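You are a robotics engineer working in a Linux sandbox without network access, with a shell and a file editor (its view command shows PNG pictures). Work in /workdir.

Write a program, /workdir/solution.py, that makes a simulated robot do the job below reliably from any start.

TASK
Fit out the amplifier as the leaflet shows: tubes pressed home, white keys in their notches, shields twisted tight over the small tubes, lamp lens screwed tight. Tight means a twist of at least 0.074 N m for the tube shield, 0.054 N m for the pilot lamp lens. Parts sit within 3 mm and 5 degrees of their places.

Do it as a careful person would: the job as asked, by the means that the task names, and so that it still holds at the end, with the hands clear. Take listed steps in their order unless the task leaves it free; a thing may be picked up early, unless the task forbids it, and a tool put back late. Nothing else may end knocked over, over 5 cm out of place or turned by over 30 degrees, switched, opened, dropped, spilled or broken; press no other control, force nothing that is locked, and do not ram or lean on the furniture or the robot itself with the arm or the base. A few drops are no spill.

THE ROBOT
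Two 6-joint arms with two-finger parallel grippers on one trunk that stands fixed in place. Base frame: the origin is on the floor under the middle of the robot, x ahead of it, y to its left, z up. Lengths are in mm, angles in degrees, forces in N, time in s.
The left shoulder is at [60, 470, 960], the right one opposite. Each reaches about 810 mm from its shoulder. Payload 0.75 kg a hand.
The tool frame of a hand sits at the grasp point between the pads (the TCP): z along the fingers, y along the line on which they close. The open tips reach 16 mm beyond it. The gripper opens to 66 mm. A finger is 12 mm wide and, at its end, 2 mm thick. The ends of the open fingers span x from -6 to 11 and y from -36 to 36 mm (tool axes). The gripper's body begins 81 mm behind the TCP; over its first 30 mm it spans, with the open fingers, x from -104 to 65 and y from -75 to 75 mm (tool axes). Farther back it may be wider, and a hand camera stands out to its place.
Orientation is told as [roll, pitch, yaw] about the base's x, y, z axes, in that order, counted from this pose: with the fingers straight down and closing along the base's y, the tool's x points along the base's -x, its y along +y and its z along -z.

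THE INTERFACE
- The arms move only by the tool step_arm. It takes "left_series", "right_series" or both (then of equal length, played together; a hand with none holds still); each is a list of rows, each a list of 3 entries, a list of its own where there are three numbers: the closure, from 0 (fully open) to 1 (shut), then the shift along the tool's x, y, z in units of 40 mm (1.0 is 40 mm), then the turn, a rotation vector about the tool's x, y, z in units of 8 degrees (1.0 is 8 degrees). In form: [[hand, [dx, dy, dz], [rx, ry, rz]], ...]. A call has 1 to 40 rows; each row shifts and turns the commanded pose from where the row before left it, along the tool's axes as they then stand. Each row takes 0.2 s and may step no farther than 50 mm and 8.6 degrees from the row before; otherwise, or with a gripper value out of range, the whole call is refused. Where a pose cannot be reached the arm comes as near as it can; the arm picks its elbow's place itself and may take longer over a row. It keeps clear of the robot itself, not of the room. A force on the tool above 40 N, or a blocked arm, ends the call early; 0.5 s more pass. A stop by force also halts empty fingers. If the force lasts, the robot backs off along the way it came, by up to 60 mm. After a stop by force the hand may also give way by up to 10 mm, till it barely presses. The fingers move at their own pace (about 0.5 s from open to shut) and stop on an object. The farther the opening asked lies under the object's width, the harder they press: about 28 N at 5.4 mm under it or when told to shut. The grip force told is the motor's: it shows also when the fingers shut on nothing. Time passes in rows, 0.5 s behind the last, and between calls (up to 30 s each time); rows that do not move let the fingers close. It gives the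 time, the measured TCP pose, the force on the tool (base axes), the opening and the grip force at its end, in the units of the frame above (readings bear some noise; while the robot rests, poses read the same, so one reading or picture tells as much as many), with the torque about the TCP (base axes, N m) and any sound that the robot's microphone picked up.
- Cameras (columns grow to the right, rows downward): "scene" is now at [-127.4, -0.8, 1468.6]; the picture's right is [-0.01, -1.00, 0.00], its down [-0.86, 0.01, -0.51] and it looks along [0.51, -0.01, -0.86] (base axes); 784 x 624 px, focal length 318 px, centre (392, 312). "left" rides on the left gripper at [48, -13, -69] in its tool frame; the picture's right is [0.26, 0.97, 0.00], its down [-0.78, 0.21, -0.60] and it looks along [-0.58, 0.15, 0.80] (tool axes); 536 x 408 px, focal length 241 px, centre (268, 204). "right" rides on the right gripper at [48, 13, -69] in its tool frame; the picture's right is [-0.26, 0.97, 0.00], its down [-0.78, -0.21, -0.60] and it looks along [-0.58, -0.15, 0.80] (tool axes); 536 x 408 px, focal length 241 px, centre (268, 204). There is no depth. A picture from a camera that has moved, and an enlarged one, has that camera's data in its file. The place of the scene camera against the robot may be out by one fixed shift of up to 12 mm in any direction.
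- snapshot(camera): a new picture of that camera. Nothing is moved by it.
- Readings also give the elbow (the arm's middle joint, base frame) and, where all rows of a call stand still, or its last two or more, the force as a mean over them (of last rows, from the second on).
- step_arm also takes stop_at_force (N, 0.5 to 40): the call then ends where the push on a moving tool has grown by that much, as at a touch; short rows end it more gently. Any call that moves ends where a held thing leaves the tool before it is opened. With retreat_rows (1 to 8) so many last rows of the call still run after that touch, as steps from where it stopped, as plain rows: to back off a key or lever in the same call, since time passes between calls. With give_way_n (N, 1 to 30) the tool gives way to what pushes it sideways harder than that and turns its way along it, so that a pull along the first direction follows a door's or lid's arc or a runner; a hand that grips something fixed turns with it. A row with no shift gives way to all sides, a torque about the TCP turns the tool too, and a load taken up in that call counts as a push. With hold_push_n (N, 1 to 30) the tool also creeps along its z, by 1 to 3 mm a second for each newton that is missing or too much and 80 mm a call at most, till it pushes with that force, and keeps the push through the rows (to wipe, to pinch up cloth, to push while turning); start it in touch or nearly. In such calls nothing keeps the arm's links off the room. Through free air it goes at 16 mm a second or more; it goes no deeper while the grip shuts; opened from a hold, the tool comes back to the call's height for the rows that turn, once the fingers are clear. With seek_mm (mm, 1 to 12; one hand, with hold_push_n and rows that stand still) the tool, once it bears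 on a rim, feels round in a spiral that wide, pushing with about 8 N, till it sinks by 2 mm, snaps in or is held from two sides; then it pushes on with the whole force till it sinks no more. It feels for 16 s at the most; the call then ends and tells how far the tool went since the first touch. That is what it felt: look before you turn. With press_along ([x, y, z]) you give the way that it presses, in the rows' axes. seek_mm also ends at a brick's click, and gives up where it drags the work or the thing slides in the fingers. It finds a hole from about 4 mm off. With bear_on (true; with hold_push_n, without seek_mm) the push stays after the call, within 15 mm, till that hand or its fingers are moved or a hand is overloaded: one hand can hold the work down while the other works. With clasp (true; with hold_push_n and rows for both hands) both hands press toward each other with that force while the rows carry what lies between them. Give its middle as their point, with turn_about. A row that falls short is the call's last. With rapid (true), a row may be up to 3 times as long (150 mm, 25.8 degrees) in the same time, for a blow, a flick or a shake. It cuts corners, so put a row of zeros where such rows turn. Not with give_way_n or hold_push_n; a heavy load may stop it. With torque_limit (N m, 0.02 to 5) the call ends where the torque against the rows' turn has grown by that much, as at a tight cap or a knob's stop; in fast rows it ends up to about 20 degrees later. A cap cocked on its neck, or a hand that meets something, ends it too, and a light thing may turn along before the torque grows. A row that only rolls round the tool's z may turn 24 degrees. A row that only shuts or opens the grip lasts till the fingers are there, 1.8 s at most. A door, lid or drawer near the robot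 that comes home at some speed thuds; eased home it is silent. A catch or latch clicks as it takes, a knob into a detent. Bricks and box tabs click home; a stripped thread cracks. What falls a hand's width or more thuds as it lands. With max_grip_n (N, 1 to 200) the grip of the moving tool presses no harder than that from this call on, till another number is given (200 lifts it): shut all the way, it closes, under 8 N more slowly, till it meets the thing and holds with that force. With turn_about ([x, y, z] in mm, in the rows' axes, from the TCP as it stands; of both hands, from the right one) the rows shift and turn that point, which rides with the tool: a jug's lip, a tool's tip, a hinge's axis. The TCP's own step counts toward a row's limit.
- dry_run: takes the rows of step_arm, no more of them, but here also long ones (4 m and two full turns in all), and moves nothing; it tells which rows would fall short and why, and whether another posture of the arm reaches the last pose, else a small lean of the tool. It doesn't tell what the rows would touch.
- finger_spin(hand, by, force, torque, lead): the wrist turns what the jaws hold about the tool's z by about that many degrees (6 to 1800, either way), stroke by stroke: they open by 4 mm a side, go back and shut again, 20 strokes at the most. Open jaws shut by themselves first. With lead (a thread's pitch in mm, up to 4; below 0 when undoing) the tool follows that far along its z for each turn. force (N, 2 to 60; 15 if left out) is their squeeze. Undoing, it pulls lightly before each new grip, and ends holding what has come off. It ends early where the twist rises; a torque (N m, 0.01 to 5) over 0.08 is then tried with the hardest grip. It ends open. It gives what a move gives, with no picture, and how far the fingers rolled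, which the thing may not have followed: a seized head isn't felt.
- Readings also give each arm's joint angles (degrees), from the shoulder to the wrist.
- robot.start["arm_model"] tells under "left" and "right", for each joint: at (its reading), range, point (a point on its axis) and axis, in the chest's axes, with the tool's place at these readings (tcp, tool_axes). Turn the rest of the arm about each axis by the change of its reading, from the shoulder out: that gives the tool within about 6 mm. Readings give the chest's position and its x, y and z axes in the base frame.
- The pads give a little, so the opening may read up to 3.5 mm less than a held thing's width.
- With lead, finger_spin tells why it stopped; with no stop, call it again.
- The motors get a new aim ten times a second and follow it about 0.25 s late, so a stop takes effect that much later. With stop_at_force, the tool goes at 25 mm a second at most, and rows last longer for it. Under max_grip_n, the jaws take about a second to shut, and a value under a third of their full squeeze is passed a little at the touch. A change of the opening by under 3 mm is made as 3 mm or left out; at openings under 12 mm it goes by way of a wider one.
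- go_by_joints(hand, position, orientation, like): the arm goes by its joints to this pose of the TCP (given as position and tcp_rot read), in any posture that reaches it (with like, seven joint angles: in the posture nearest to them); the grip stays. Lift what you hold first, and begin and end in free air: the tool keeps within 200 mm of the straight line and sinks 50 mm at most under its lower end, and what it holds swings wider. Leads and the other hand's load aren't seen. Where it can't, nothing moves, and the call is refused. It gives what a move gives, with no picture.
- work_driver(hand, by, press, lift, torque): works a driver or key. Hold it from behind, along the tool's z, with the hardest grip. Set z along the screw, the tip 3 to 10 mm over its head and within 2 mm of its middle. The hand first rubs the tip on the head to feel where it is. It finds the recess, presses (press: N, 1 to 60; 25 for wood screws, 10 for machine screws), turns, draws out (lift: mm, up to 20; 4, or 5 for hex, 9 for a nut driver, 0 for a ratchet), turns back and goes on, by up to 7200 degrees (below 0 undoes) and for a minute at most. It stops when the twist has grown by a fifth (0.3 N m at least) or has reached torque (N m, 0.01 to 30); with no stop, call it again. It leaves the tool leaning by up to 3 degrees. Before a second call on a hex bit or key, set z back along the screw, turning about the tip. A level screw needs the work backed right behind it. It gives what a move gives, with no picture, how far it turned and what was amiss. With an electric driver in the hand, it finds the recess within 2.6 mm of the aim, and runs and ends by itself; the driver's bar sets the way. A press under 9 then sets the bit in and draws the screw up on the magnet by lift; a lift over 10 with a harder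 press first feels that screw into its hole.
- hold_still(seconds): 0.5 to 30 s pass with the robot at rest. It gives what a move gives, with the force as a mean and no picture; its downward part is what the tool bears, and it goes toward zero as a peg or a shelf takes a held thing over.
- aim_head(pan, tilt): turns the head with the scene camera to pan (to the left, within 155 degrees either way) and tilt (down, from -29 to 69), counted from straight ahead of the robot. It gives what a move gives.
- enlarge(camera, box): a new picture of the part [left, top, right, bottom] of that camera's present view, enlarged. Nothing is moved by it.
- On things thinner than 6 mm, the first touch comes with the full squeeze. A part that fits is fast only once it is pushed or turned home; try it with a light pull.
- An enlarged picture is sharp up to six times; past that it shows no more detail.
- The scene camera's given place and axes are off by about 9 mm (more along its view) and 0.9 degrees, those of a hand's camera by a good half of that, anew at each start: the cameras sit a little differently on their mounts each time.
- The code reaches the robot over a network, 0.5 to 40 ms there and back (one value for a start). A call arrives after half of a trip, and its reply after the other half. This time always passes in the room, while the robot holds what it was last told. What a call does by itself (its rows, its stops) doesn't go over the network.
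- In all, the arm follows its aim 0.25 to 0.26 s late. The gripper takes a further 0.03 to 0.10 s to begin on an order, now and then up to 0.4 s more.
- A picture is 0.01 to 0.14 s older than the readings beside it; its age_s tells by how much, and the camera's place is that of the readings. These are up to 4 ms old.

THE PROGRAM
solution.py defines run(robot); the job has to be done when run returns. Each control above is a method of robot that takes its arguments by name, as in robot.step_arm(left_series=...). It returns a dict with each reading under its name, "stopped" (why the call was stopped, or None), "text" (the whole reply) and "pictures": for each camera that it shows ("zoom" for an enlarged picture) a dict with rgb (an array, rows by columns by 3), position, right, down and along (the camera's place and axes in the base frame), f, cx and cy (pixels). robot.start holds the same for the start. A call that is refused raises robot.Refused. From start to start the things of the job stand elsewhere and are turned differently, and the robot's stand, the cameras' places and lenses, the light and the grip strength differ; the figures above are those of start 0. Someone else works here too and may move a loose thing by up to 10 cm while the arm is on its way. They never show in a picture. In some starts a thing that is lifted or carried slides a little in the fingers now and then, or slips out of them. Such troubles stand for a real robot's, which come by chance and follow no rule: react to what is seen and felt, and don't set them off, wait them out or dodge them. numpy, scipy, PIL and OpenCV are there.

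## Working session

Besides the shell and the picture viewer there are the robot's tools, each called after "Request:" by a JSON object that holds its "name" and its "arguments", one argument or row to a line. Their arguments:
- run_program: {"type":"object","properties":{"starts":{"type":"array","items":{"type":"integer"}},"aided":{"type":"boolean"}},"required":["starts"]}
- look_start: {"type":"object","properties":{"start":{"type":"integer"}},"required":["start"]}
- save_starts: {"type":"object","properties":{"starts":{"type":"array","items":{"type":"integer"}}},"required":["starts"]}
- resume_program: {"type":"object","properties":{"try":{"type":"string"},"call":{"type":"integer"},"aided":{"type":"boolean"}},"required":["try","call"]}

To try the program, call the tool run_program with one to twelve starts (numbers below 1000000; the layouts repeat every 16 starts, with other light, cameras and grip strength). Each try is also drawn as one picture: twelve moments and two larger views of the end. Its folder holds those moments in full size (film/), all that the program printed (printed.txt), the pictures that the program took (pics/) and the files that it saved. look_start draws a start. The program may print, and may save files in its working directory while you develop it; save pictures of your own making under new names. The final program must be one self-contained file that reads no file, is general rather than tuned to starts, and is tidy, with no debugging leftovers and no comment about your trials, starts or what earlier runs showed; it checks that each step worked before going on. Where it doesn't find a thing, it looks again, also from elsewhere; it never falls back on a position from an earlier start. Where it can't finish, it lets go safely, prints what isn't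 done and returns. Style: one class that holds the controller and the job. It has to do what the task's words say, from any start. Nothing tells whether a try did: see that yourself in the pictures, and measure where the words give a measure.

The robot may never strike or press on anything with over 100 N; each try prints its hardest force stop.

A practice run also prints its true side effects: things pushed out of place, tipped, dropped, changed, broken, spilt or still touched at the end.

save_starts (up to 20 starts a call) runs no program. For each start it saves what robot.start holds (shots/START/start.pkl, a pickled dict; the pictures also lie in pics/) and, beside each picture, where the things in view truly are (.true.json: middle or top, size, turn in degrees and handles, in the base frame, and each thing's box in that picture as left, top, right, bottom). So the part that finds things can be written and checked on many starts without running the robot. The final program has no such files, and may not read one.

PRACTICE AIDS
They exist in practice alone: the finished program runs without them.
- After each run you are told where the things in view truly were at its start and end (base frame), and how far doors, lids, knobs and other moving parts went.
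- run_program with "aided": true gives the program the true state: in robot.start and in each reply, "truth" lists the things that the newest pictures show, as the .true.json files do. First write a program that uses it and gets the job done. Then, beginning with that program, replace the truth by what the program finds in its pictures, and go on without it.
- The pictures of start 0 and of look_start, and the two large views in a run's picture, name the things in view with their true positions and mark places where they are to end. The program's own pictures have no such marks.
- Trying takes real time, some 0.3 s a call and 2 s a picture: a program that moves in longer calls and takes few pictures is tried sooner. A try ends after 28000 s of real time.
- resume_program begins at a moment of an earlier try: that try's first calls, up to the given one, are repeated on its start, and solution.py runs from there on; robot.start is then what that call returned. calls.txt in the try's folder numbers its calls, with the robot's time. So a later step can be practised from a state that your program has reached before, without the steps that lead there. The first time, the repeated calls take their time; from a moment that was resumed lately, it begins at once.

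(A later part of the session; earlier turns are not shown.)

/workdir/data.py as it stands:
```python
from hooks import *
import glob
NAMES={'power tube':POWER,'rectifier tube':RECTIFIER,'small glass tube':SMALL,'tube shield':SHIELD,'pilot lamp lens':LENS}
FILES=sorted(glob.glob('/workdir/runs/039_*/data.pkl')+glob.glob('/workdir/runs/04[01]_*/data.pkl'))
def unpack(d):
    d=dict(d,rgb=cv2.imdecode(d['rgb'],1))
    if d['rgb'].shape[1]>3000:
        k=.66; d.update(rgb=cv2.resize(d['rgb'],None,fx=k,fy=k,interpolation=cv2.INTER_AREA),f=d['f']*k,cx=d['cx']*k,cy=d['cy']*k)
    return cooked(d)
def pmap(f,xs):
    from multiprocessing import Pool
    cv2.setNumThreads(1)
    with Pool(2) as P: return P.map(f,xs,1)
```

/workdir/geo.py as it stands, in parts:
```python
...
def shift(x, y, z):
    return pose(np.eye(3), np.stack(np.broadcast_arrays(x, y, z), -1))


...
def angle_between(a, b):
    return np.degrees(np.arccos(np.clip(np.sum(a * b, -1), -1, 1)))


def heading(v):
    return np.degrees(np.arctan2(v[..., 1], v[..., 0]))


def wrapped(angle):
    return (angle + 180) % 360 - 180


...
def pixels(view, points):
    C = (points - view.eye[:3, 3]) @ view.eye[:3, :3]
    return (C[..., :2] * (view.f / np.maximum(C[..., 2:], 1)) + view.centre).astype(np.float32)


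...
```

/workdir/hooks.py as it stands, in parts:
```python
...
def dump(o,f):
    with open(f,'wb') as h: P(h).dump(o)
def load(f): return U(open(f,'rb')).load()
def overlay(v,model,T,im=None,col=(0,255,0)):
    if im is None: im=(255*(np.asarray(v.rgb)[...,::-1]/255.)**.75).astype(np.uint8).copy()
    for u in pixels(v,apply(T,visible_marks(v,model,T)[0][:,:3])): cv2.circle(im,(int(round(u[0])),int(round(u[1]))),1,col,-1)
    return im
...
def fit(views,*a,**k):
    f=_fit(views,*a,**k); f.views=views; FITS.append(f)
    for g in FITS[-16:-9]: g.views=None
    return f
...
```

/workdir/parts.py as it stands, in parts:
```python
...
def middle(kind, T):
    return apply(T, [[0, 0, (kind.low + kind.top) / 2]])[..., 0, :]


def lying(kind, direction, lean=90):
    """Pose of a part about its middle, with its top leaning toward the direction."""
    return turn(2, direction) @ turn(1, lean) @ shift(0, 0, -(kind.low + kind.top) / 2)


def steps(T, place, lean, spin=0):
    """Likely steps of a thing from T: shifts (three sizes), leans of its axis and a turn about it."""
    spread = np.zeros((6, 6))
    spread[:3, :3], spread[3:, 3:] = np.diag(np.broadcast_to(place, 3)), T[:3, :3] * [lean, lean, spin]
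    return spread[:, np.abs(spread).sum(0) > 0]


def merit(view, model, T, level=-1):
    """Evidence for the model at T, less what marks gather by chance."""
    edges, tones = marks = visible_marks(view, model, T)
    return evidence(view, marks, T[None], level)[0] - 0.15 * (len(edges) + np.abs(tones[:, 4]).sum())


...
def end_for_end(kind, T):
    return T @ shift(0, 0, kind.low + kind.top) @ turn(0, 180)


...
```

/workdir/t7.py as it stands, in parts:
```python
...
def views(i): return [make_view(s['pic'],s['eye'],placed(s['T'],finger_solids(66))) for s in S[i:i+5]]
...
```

View /workdir/tmp/all0.png

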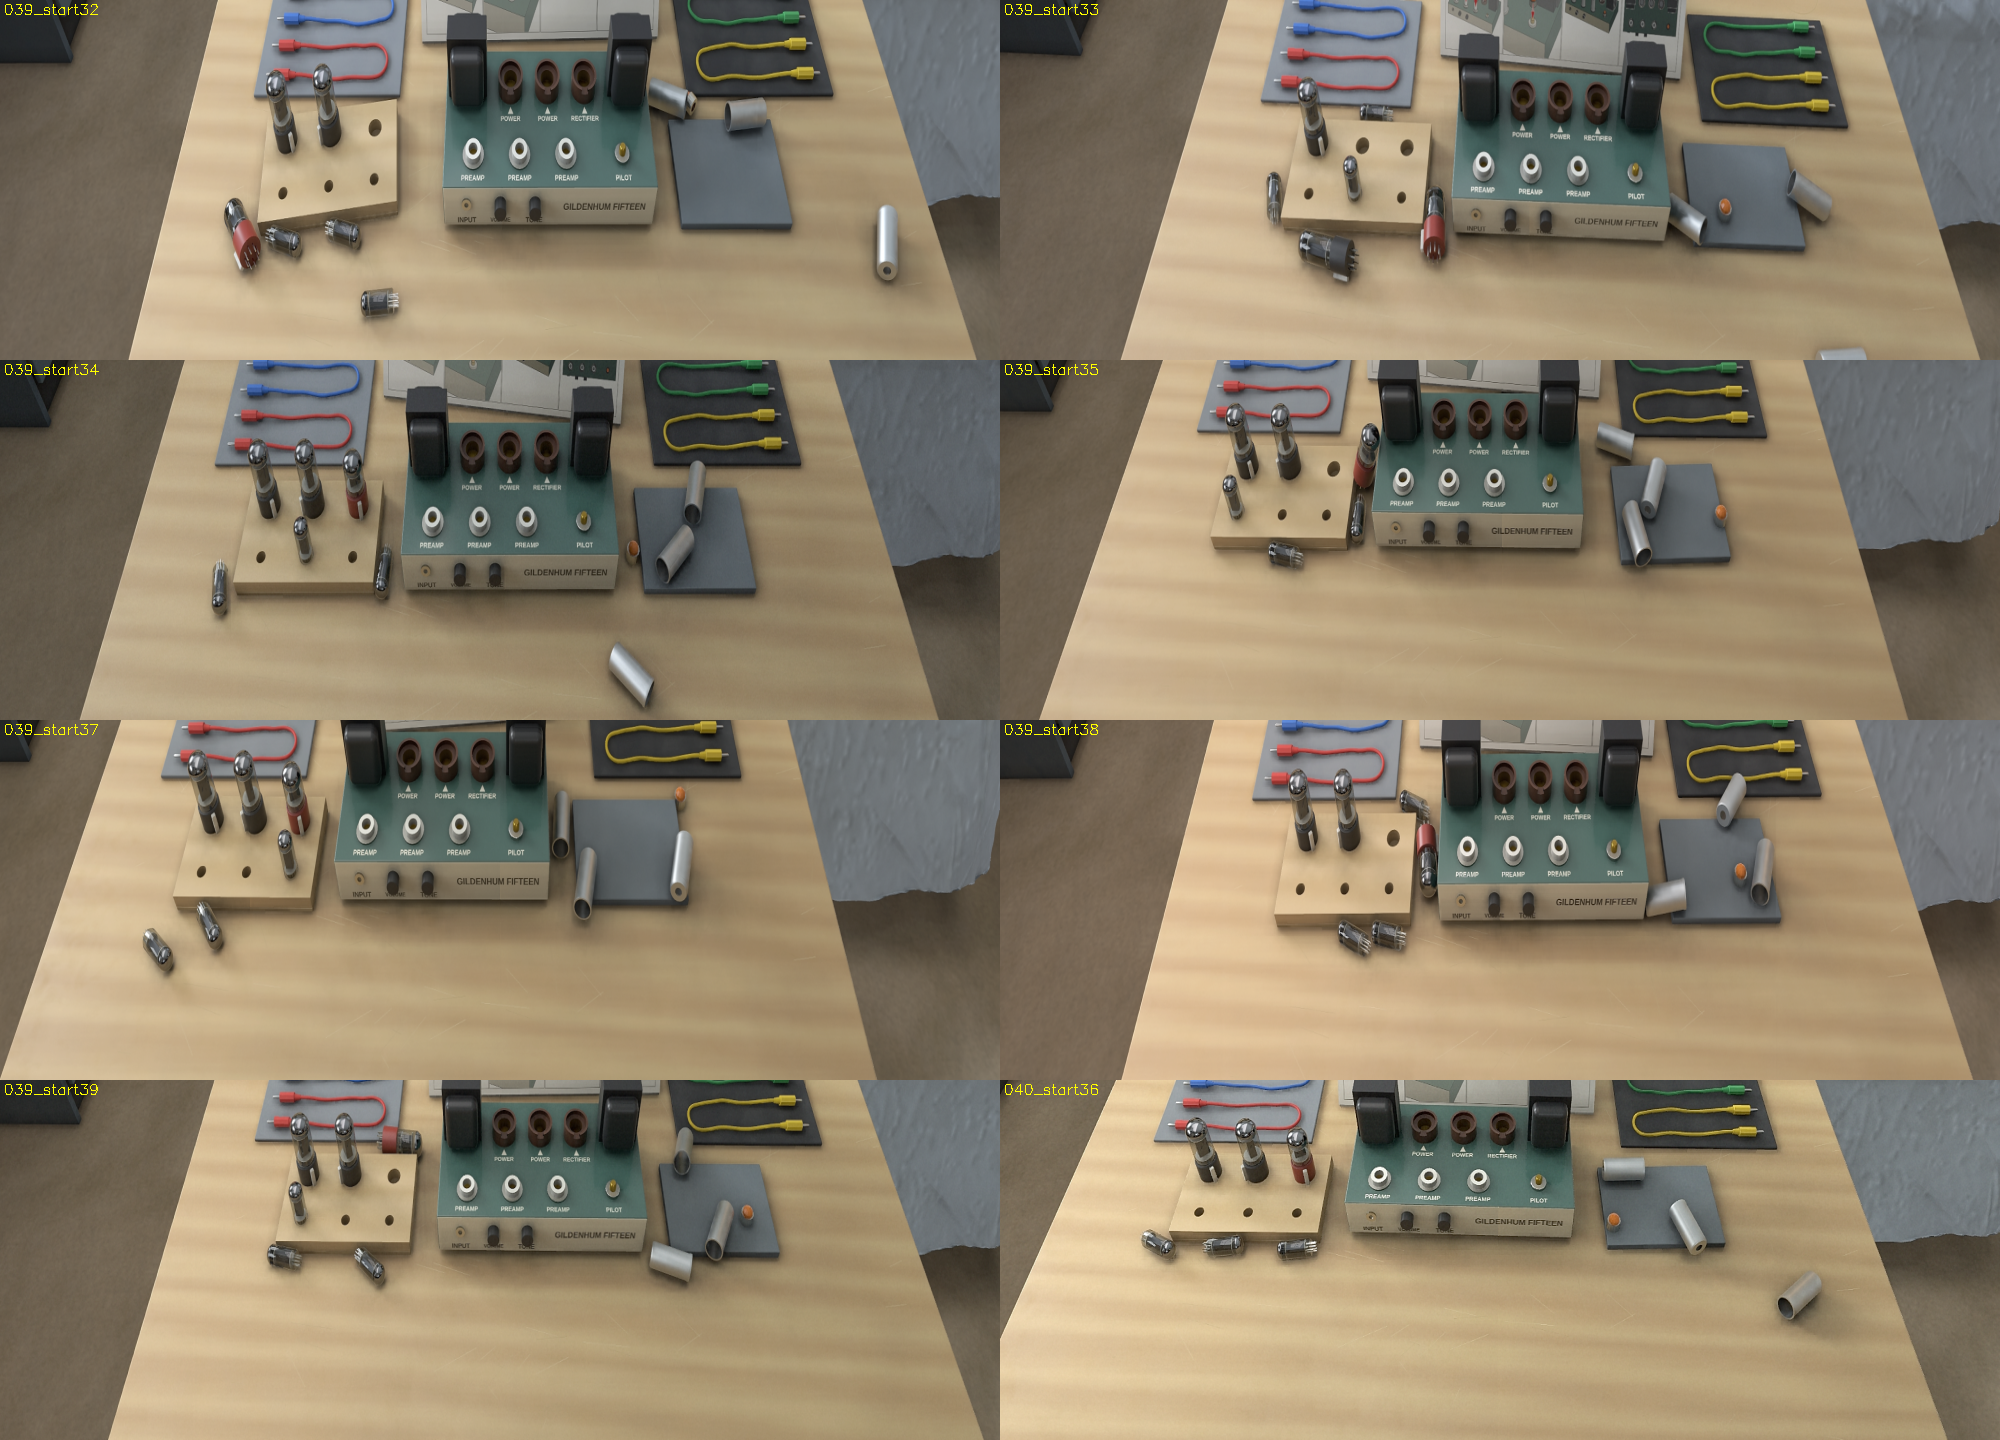

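View /workdir/tmp/all1.png

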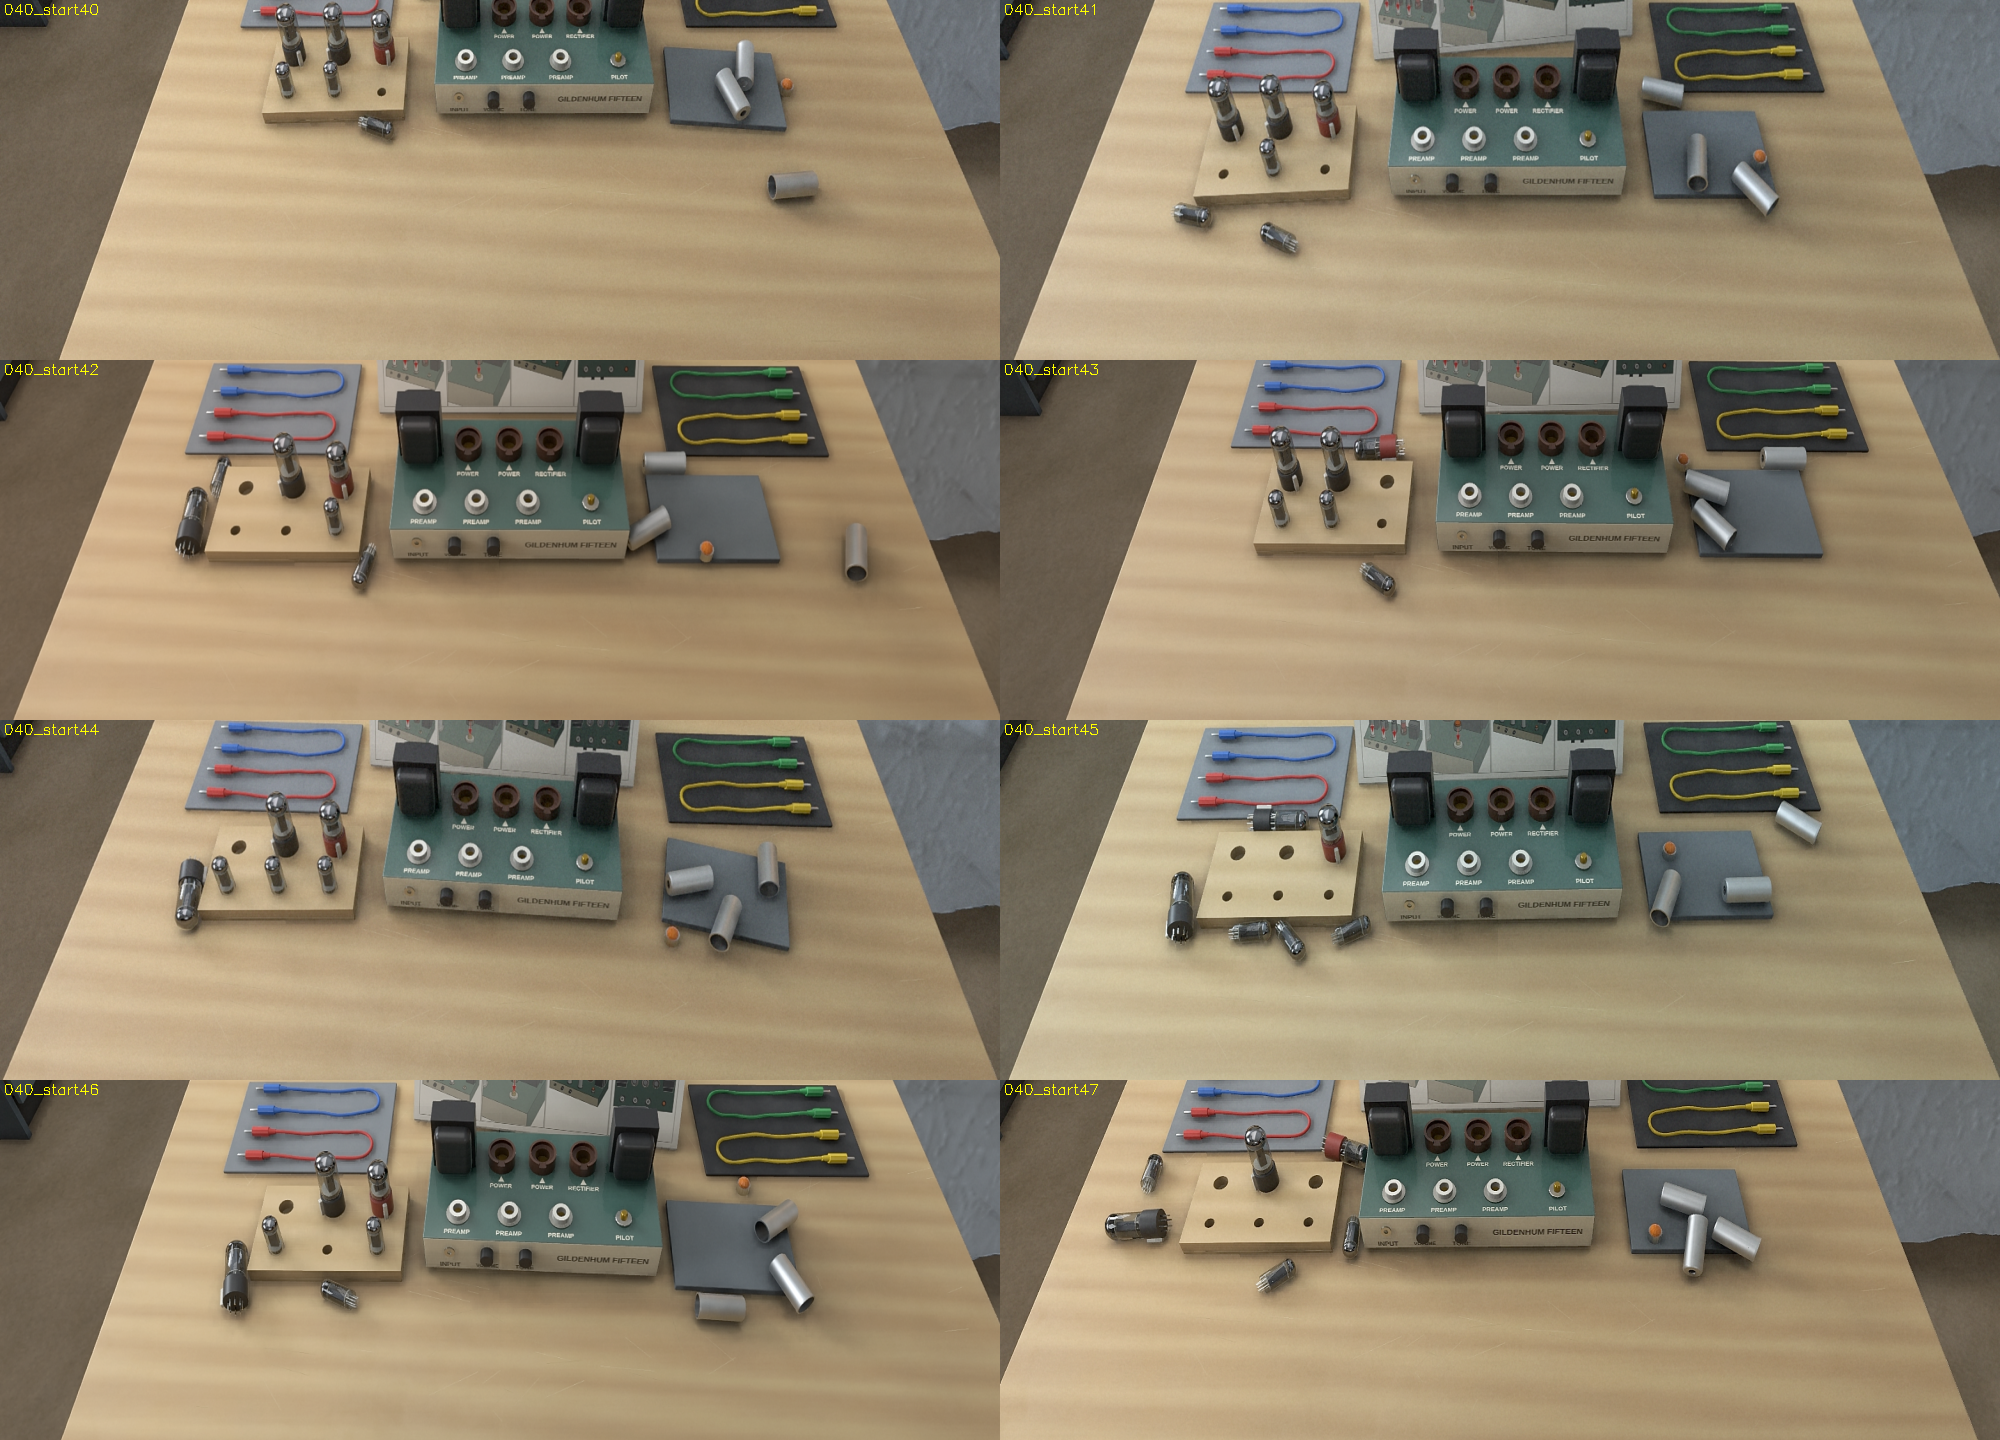

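```bash
cd /workdir && cat > tmp/ref.py <<'E'
from data import *
def work(f):
    D=load(f); out=[]
    for k,(place,t,vs) in enumerate(D['cases']):
        if t is None: continue
        kind=NAMES[t['name']]; views=[unpack(d) for d in vs[:3]]; c=np.array(t['centre'])
        if t['tilt']<45: Ts=[shift(*c)@lying(kind,0,0)]+([shift(*c)@lying(kind,a,t['tilt']) for a in range(0,360,30)] if t['tilt']>4 else [])
        else: Ts=[shift(*c)@lying(kind,a,t['tilt']) for a in range(0,360,8)]
        Ts.sort(key=lambda T:-sum(merit(v,kind,T,0) for v in views))
        if t['tilt']>=45: Ts=Ts[:3]+[end_for_end(kind,T) for T in Ts[:2]]
        fs=[fit(views,kind,T,steps(T,(2,2,2),4),middle(kind,T),(0,1,2,3),90,3) for T in Ts[:5]]
        b=max(fs,key=lambda f:sum(merit(v,kind,f.T) for v in views))
        out.append((k,b.T,b.match))
        ims=[]
        for v in views[:2]:
            im=overlay(v,kind,b.T); u=pixels(v,middle(kind,b.T)); r=int(v.f/np.linalg.norm(v.eye[:3,3]-c)*(55 if kind is not LENS else 30))
            ims.append(cv2.resize(cv2.getRectSubPix(im,(2*r,2*r),tuple(map(float,u))),(160,160),interpolation=cv2.INTER_AREA))
        cv2.imwrite(f'tmp/ref/{f.split("/")[-2][-2:]}_{k:02d}.png',np.hstack(ims))
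        print(f[-11:-9],k,kind.name[:5],f'm{b.match:.2f}',middle(kind,b.T)-c,'tilt',t['tilt'],round(angle_between(b.T[:3,2],UP)),'yaw',round(wrapped(t['yaw'])),round(heading(b.T[:3,2])),flush=True)
    return out
os.makedirs('tmp/ref',exist_ok=True)
pickle.dump(dict(zip(FILES,pmap(work,FILES))),open('tmp/ref.pkl','wb'))
E
time ./py tmp/ref.py > tmp/ref.txt; sort -s -k1,1n tmp/ref.txt | awk '{$1=$1};1' | sed 's/\[ /[/' | paste - - | cut -c1-150
```

```text
32 0 recti m0.46 [0.6 -1.8 0. ] tilt 92 93 yaw -142 42	32 1 power m0.44 [1.1 1.6 -1. ] tilt 0 0 yaw 46 90
32 2 small m0.35 [-0.2 0.3 -0.4] tilt 90 88 yaw 168 -102	32 3 power m0.44 [0.6 -2. -1.5] tilt 0 0 yaw -49 52
32 4 small m0.34 [0.1 -0.4 0.5] tilt 90 91 yaw -102 -102	32 8 small m0.35 [-0.3 -0.6 -0.4] tilt 90 91 yaw -86 95
32 9 shiel m0.55 [-0.4 -0.1 0.1] tilt 97 97 yaw 72 65	32 10 lens m0.30 [0.5 -1.2 0.2] tilt 90 88 yaw -142 36
32 12 shiel m0.49 [0.6 -0.3 -0.4] tilt 90 90 yaw -85 -85	32 15 shiel m0.58 [0.7 -1.8 0.1] tilt 90 90 yaw 157 157
33 0 small m0.34 [-1.6 -1.5 0.1] tilt 90 89 yaw -74 17	33 1 power m0.45 [1.4 -0.2 -2.3] tilt 0 1 yaw 39 83
33 2 power m0.31 [0.8 -1.6 0.6] tilt 92 94 yaw -105 77	33 3 small m0.39 [-1.7 0.5 0.2] tilt 0 0 yaw -1 -11
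33 6 small m0.32 [0.2 -0.2 -2.3] tilt 90 87 yaw -3 89	33 8 recti m0.33 [-0.9 -1.9 0.5] tilt 92 94 yaw 169 5
33 9 shiel m0.53 [-0.6 -0.2 -0.4] tilt 102 102 yaw -137 50	33 10 lens m0.54 [-1.3 -0.1 -1.8] tilt 0 2 yaw 159 -19
33 12 shiel m0.53 [-1.6 0.1 -1.9] tilt 90 90 yaw -87 93	33 13 shiel m0.50 [-1.2 -0.3 0.1] tilt 102 101 yaw -23 -110
34 0 small m0.38 [0.6 -0.1 -0.4] tilt 90 90 yaw -166 -165	34 2 power m0.41 [2.4 0.8 -1. ] tilt 0 0 yaw 40 -49
34 3 small m0.51 [0.5 -0.1 -0.2] tilt 0 0 yaw 0 -73	34 4 power m0.06 [-6.3 6.8 -1.9] tilt 0 10 yaw -55 119
34 7 recti m0.50 [2.5 0.8 -0.8] tilt 0 0 yaw 25 9	34 8 small m0.31 [0.5 0.7 -0.3] tilt 90 91 yaw -6 176
34 9 shiel m0.62 [1.8 -1.2 0.1] tilt 90 90 yaw -129 51	34 10 lens m0.50 [2.1 -0.9 -0.5] tilt 0 2 yaw 38 90
34 12 shiel m0.58 [2.7 -0.2 0.3] tilt 90 90 yaw -51 -50	34 13 shiel m0.61 [2.9 -0.2 0.9] tilt 91 91 yaw -18 -21
35 2 small m0.52 [-0.7 -0.4 -0.3] tilt 0 0 yaw 0 76	35 3 power m0.46 [1.2 1. -1.3] tilt 0 0 yaw 40 76
35 4 power m0.41 [0.4 -2.2 -1.3] tilt 0 0 yaw -55 -28	35 7 small m0.35 [-0.9 -0.3 0.2] tilt 90 91 yaw -99 80
35 9 small m0.35 [-0.6 -0.2 -0.9] tilt 90 87 yaw 1 180	35 10 recti m0.42 [-2.2 0.9 -0.2] tilt 22 22 yaw 150 -88
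35 12 shiel m0.62 [1.1 -0. -0. ] tilt 90 90 yaw 72 72	35 13 shiel m0.65 [1.1 -0.7 -0.1] tilt 90 90 yaw -167 13
35 14 shiel m0.61 [1.3 0.1 -0.3] tilt 90 90 yaw -25 155	35 15 lens m0.53 [2. -0.4 -0.8] tilt 0 3 yaw -129 -140
36 0 small m0.40 [2.4 0.7 0.6] tilt 90 91 yaw 156 -114	36 2 power m0.44 [3.7 1.8 -0.9] tilt 0 0 yaw 40 180
36 3 small m0.34 [2.2 0.7 0.3] tilt 90 91 yaw -174 -84	36 4 power m0.43 [3. -0.8 -0.8] tilt 0 0 yaw -55 149
36 7 recti m0.44 [3.5 -0.2 -0.9] tilt 0 3 yaw 25 74	36 8 small m0.34 [1. 1.2 0.3] tilt 90 91 yaw -83 96
36 9 lens m0.51 [0.6 0.1 0.6] tilt 0 1 yaw -112 -15	36 10 shiel m0.55 [0.5 -0.3 2. ] tilt 90 90 yaw 92 92
36 11 shiel m0.56 [1.7 -0. 2.1] tilt 91 90 yaw 18 -160	36 15 shiel m0.57 [1.3 -1.4 2.2] tilt 90 90 yaw 125 -55
37 0 small m0.43 [-0.5 1.3 -0.9] tilt 90 90 yaw 57 -123	37 2 power m0.46 [2.1 2.7 -2. ] tilt 0 0 yaw 40 92
37 3 small m0.38 [-0.4 1. -0.2] tilt 90 91 yaw -135 -136	37 8 power m0.15 [-9.6 -1.9 -4.1] tilt 0 13 yaw -55 -25
37 9 small m0.42 [-0.3 0. -0.3] tilt 0 1 yaw 0 49	37 10 recti m0.52 [2. 1. -0.6] tilt 0 0 yaw 25 45
37 11 shiel m0.64 [0.7 -0.5 -1.1] tilt 90 90 yaw 174 -6	37 12 shiel m0.68 [0.6 -0.4 -1.7] tilt 90 90 yaw -10 -15
37 13 shiel m0.59 [1.1 -0.4 -3.1] tilt 90 90 yaw 160 161	37 14 lens m0.51 [1.3 0.3 -2.6] tilt 0 6 yaw 56 78
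38 1 power m0.41 [-2.1 2.3 -3.5] tilt 0 1 yaw 40 67	38 2 power m0.40 [-1.5 -0.9 -3.2] tilt 0 0 yaw -55 31
38 3 small m0.05 [2.3 -2.5 1.2] tilt 90 89 yaw -112 11	38 4 small m0.32 [-2.8 -0.5 -2. ] tilt 90 91 yaw -10 80
38 5 small m0.40 [-2.5 0.9 -2. ] tilt 90 90 yaw -21 70	38 6 recti m0.34 [-1.1 2. -2. ] tilt 92 92 yaw -6 -171
38 7 shiel m0.55 [0.8 -0.5 0.3] tilt 104 104 yaw 130 87	38 10 lens m0.49 [1. 0.3 -0.8] tilt 0 4 yaw -83 124
38 11 shiel m0.59 [0.8 1.1 -0.3] tilt 84 84 yaw -11 139	38 12 shiel m0.54 [0.5 0.2 -0.6] tilt 90 90 yaw 155 -25
39 0 small m0.37 [-0.1 -1.3 -1. ] tilt 90 90 yaw 80 80	39 1 power m0.41 [1.3 1.8 -2.3] tilt 0 1 yaw 39 68
39 2 small m0.45 [-0.2 -0.4 -1.1] tilt 0 1 yaw -1 150	39 3 power m0.18 [2.7 3.3 -2.9] tilt 0 4 yaw -56 -171
39 6 small m0.31 [0.2 -0. -1.2] tilt 90 92 yaw -125 -126	39 7 recti m0.41 [-1.6 0.7 -0.5] tilt 92 93 yaw 72 -92
39 8 shiel m0.63 [0.3 -0.1 -0.2] tilt 90 90 yaw -107 73	39 9 shiel m0.66 [0.2 0.1 -0.4] tilt 106 107 yaw 19 -21
39 10 shiel m0.58 [0.7 0.1 -0.6] tilt 90 90 yaw 148 -31	39 12 lens m0.52 [1. 0.2 -1.1] tilt 0 4 yaw -60 -150
40 1 power m0.35 [1.4 1.9 -2. ] tilt 0 0 yaw 41 82	40 2 small m0.43 [-0.7 0.3 0.4] tilt 0 0 yaw 1 -116
40 3 power m0.36 [0.5 -2.6 -1.1] tilt 0 0 yaw -54 -45	40 4 small m0.41 [0.9 -0. -0. ] tilt 0 1 yaw 1 -86
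40 6 small m0.30 [-0.3 0.9 -0.9] tilt 90 88 yaw 163 -108	40 7 recti m0.37 [1. -0.7 -0.1] tilt 0 1 yaw 26 48
40 8 shiel m0.54 [-0.9 -0.3 -0.9] tilt 90 90 yaw -163 -164	40 10 shiel m0.61 [-2.1 -0.2 -0.7] tilt 90 90 yaw 165 165
40 11 shiel m0.54 [-1.7 0.4 -0.2] tilt 90 90 yaw -85 -86	40 12 lens m0.50 [-1.8 0.4 -0.9] tilt 0 3 yaw 14 -80
41 0 small m0.36 [2. 0.4 -0. ] tilt 90 91 yaw 169 -100	41 3 power m0.42 [2.3 1.7 0.1] tilt 0 0 yaw 43 178
41 4 power m0.40 [2.3 -0.8 0.2] tilt 0 0 yaw -52 -71	41 6 small m0.44 [1.4 -0.1 0.6] tilt 0 0 yaw 3 -49
41 8 small m0.37 [1.6 -0.1 1.1] tilt 90 90 yaw 67 68	41 9 recti m0.47 [2.8 0.7 0.1] tilt 0 1 yaw 28 57
41 10 shiel m0.56 [1.6 0.9 -0.1] tilt 90 90 yaw 75 76	41 11 shiel m0.55 [1.4 1.7 -2.2] tilt 90 90 yaw 169 -10
41 12 shiel m0.65 [1.3 -0. 0.5] tilt 89 89 yaw 33 38	41 13 lens m0.50 [1.7 0.4 -1. ] tilt 0 1 yaw 123 -12
42 0 power m0.33 [-3. -1. 0.7] tilt 91 91 yaw -177 6	42 1 small m0.32 [-3.4 0.7 -1.1] tilt 90 90 yaw -1 -2
42 4 power m0.46 [-0.7 -0.8 -1.3] tilt 0 0 yaw -55 -62	42 7 recti m0.50 [0.8 1.6 -0.5] tilt 0 0 yaw 25 -11
42 8 small m0.41 [-1.5 0.1 0.6] tilt 0 1 yaw 0 -155	42 9 small m0.35 [-1.8 -0.2 -0.7] tilt 90 88 yaw 73 162
42 10 shiel m0.48 [0.7 0. -0.9] tilt 103 102 yaw 143 111	42 11 shiel m0.62 [1.9 1.2 0.8] tilt 90 90 yaw 90 90
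42 12 lens m0.50 [0.8 -0.1 -1.2] tilt 0 3 yaw -49 -89	42 15 shiel m0.59 [1.1 0.8 0. ] tilt 90 90 yaw -19 -19
43 1 power m0.49 [-0.1 1.4 -0.6] tilt 0 0 yaw 39 -13	43 2 small m0.46 [-0.8 -0.7 0.1] tilt 0 0 yaw -1 -18
43 3 power m0.44 [0.4 -1.3 -1.3] tilt 0 0 yaw -56 18	43 4 small m0.44 [-0.9 -0.3 0. ] tilt 0 0 yaw -1 159
43 6 recti m0.33 [1. -0.7 0.1] tilt 92 93 yaw -102 93	43 7 small m0.38 [-0.7 0. -0.1] tilt 90 90 yaw -122 -122
43 8 lens m0.46 [3. 0.7 -2. ] tilt 0 7 yaw 116 88	43 10 shiel m0.54 [3.3 -1.4 -2.2] tilt 90 90 yaw 41 40
43 11 shiel m0.53 [3.7 -0.3 -1.7] tilt 90 90 yaw -110 70	43 13 shiel m0.62 [5. 1. 0.4] tilt 90 90 yaw 89 89
44 0 power m0.35 [-2.8 1.7 0.1] tilt 92 92 yaw -1 -171	44 3 small m0.49 [-2.3 -0.2 -0.3] tilt 0 1 yaw 1 -29
44 4 power m0.43 [-0.5 -1.4 -1.4] tilt 0 0 yaw -54 -28	44 5 small m0.49 [-1.9 -0.2 -0.6] tilt 0 1 yaw 1 -11
44 7 small m0.45 [-1.1 -0.1 0.2] tilt 0 0 yaw 1 -86	44 8 recti m0.51 [0.9 1. -0.8] tilt 0 0 yaw 26 -2
44 9 lens m0.50 [0.9 -0. -2.8] tilt 0 2 yaw -43 96	44 10 shiel m0.58 [1.7 0.5 -2.3] tilt 90 90 yaw -81 101
44 11 shiel m0.55 [1.6 0.5 -2.6] tilt 90 90 yaw 149 -30	44 13 shiel m0.61 [1.4 0.9 -2.8] tilt 90 90 yaw 162 -12
45 0 power m0.32 [-0.2 -1.8 -0.8] tilt 92 92 yaw -173 15	45 3 small m0.32 [-0.1 0.1 -0.1] tilt 90 89 yaw 97 -84
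45 4 power m0.29 [-1.2 0.5 -1.5] tilt 91 92 yaw -85 -88	45 5 small m0.31 [0.2 0. -0.6] tilt 90 91 yaw -135 -135
45 7 recti m0.42 [1.8 -0.5 -0.7] tilt 0 2 yaw 26 48	45 8 small m0.30 [-0.1 -0.1 -1.4] tilt 90 90 yaw 114 -67
45 9 shiel m0.56 [0.8 -0.3 1. ] tilt 89 90 yaw 156 -27	45 11 lens m0.47 [0.4 -0.5 -0.5] tilt 0 3 yaw 176 46
45 13 shiel m0.52 [0.5 -0.5 0.1] tilt 90 90 yaw -89 91	45 15 shiel m0.60 [0.7 0.5 0.4] tilt 90 90 yaw 52 52
46 0 power m0.34 [2.5 -1. 0. ] tilt 92 91 yaw -177 13	46 3 small m0.44 [2.1 0.6 0. ] tilt 0 0 yaw 0 6
46 4 power m0.41 [3.1 -0.3 -1.1] tilt 0 0 yaw -55 -36	46 6 small m0.35 [1.5 1.1 -0.2] tilt 90 89 yaw -111 67
46 7 recti m0.42 [4.5 -0.1 -2.4] tilt 0 1 yaw 25 109	46 8 small m0.45 [1.3 0.2 -0.1] tilt 0 1 yaw 0 -47
46 9 shiel m0.58 [0.6 -0.6 0.1] tilt 90 89 yaw -93 -94	46 10 lens m0.50 [0.4 0.4 -1.2] tilt 0 4 yaw 93 -19
46 12 shiel m0.59 [0.5 -0.6 0.6] tilt 89 89 yaw 21 24	46 13 shiel m0.55 [0.2 -0.3 0.3] tilt 91 91 yaw -56 -59
47 0 small m0.34 [-0.7 0.7 -0.5] tilt 90 89 yaw -179 2	47 1 power m0.38 [1. -0.2 1.2] tilt 92 92 yaw -90 92
47 5 power m0.46 [1.2 -0.9 -1. ] tilt 0 0 yaw -55 -48	47 9 small m0.39 [0.3 0.3 0.1] tilt 90 90 yaw -54 -54
47 10 recti m0.41 [-1.7 1.1 -0.4] tilt 92 93 yaw 68 -108	47 11 small m0.32 [0.3 -0.1 -0.7] tilt 90 90 yaw 0 178
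47 12 lens m0.52 [1.2 -1.3 -2. ] tilt 0 4 yaw 31 91	47 13 shiel m0.50 [1.8 -0.2 -1.2] tilt 90 90 yaw -112 68
47 14 shiel m0.62 [1. -1. 0.1] tilt 106 106 yaw -54 165	47 15 shiel m0.61 [1.6 -0.6 0.4] tilt 89 89 yaw 54 58
real	1m26.838s
user	2m0.609s
sys	0m0.912s
```

```bash
cd /workdir && cat >> data.py <<'E'
REF=pickle.load(open('/workdir/tmp/ref.pkl','rb'))
def crop(v,c,mm,n=160,im=None):
    if im is None: im=(255*(np.asarray(v.rgb)[...,::-1]/255.)**.75).astype(np.uint8)
    u=pixels(v,np.array(c,float)); r=int(v.f/np.linalg.norm(v.eye[:3,3]-c)*mm)
    return cv2.resize(cv2.getRectSubPix(im,(2*r,2*r),tuple(map(float,u))),(n,n),interpolation=cv2.INTER_AREA)
def sheet(ims,cols,f='/workdir/tmp/m.png'):
    ims=list(ims)+[ims[0]*0]*(-len(ims)%cols); cv2.imwrite(f,np.vstack([np.hstack(ims[i:i+cols]) for i in range(0,len(ims),cols)]))
E
cat > tmp/a.py <<'E'
from data import *
ims=[];fl=[]
for f in FILES:
    D=load(f)
    for k,T,m in REF[f]:
        place,t,vs=D['cases'][k]
        if NAMES[t['name']] is SMALL and t['tilt']>45 and m>.25: ims+=[crop(unpack(vs[0]),t['centre'],45,150)]
    for place,t,vs in D['cases']:
        if t is None and vs and len(fl)<48 and rng.random()<.45: fl.append(crop(unpack(vs[0]),place,45,150))
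print(len(ims),len(fl)); sheet(ims[:36]+fl[:36],12)
E
./py tmp/a.py
```

```text
31 38
```

View /workdir/tmp/m.png

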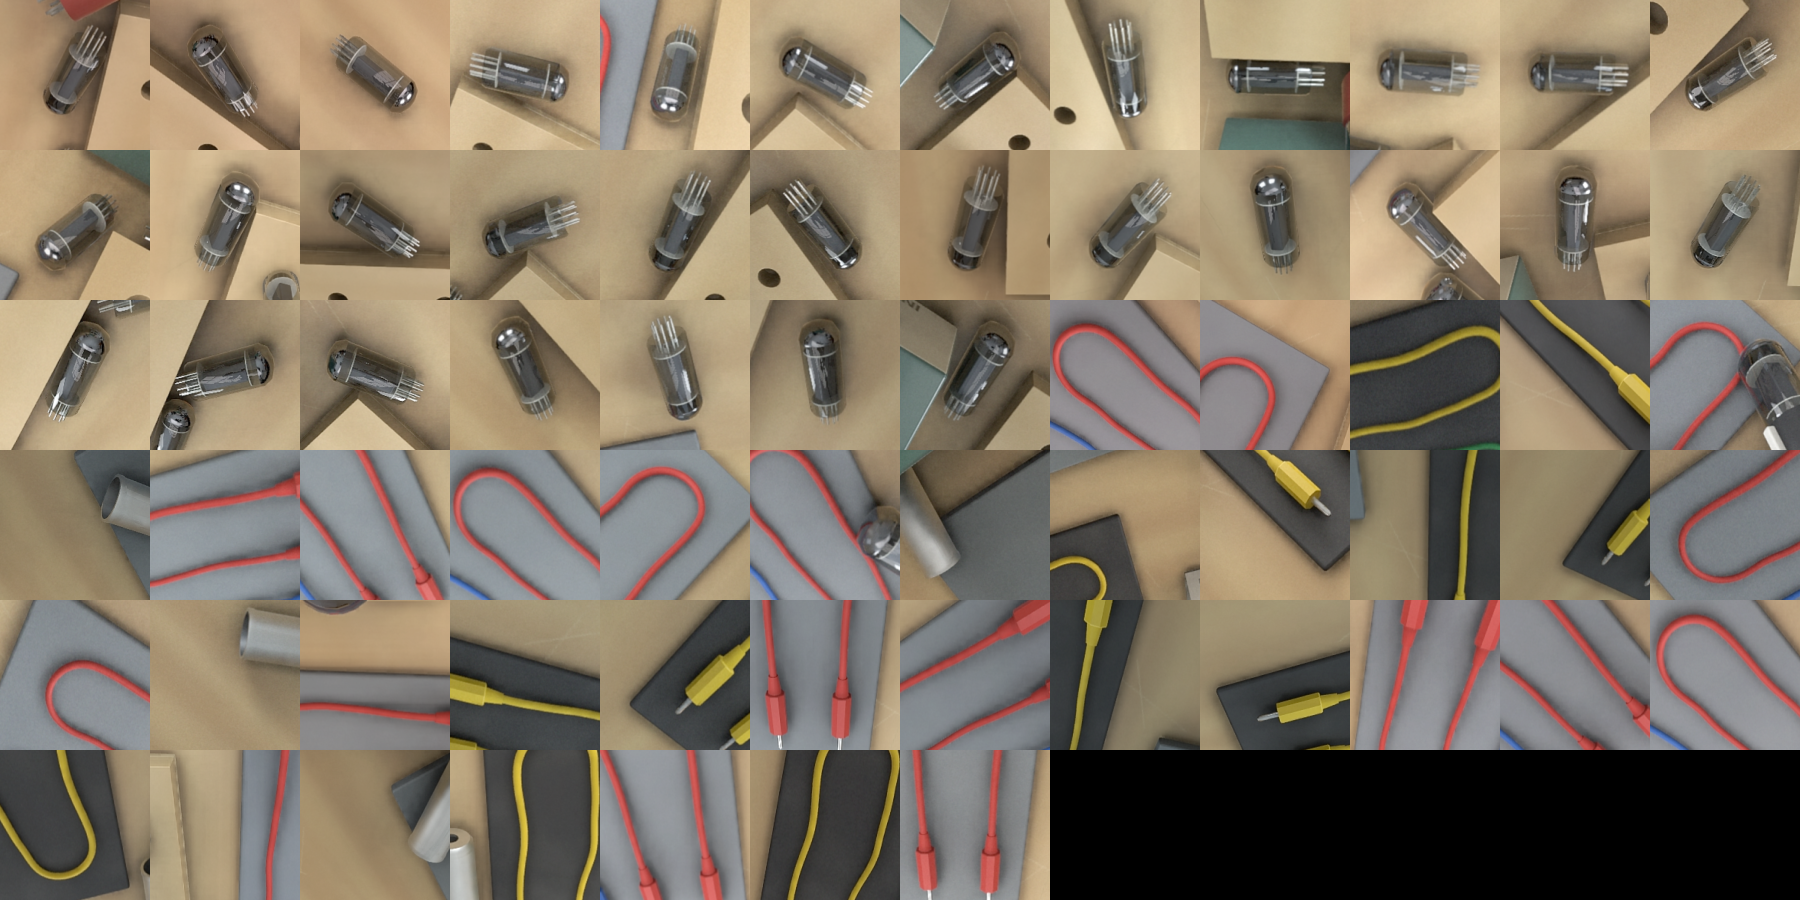

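```bash
cd /workdir && cat > tmp/a.py <<'E'
from data import *
def maps(v):
    rgb=cv2.GaussianBlur(np.asarray(v.rgb,np.float32),(0,0),.8); scale=v.scale
    (r,g,b),light=np.log(rgb+6).transpose(2,0,1),np.log(rgb.mean(2)+6)
    wood=np.percentile((r-b)[::4,::4],75)
    hue=r-b
    grey=(np.abs(r-b+.02)<.3)&(np.abs(g-(r+b)/2)<.09)
    k=int(scale*.7)*2+1
    m=cv2.erode(grey.astype(np.float32),np.ones((max(k,3),)*2))
    bl=lambda x: cv2.GaussianBlur(x*m,(0,0),2.5*scale)
    n=bl(1)+1e-3; sd=np.sqrt((bl(light**2)/n-(bl(light)/n)**2).clip(0))*(n>.15)
    return hue,grey,sd*grey,wood
ims=[]
for f in FILES[::2]:
    D=load(f); v=unpack(D['survey']); hue,grey,sd,wood=maps(v); print(f[-11:-9],round(wood,2),end=' | ')
    P=pixels(v,D['amp'][:3,3]+np.array([[120,520,-55],[120,-520,-55],[-200,520,-55],[-200,-520,-55]],float))
    x0,y0=np.maximum(P.min(0),0).astype(int); x1,y1=P.max(0).astype(int)
    a=np.dstack([grey*80,sd/.3*255,sd/.3*255]).clip(0,255).astype(np.uint8)
    b=cv2.applyColorMap(((hue+.4)*255).clip(0,255).astype(np.uint8),cv2.COLORMAP_TURBO)
    ims+=[cv2.resize(x[y0:y1,x0:x1],(900,230),interpolation=cv2.INTER_AREA) for x in (a,b)]
sheet(ims,2)
E
./py tmp/a.py
```

```text
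32 0.4 | 34 0.42 | 37 0.48 | 39 0.46 | 40 0.46 | 42 0.53 | 44 0.44 | 46 0.46 | 
```

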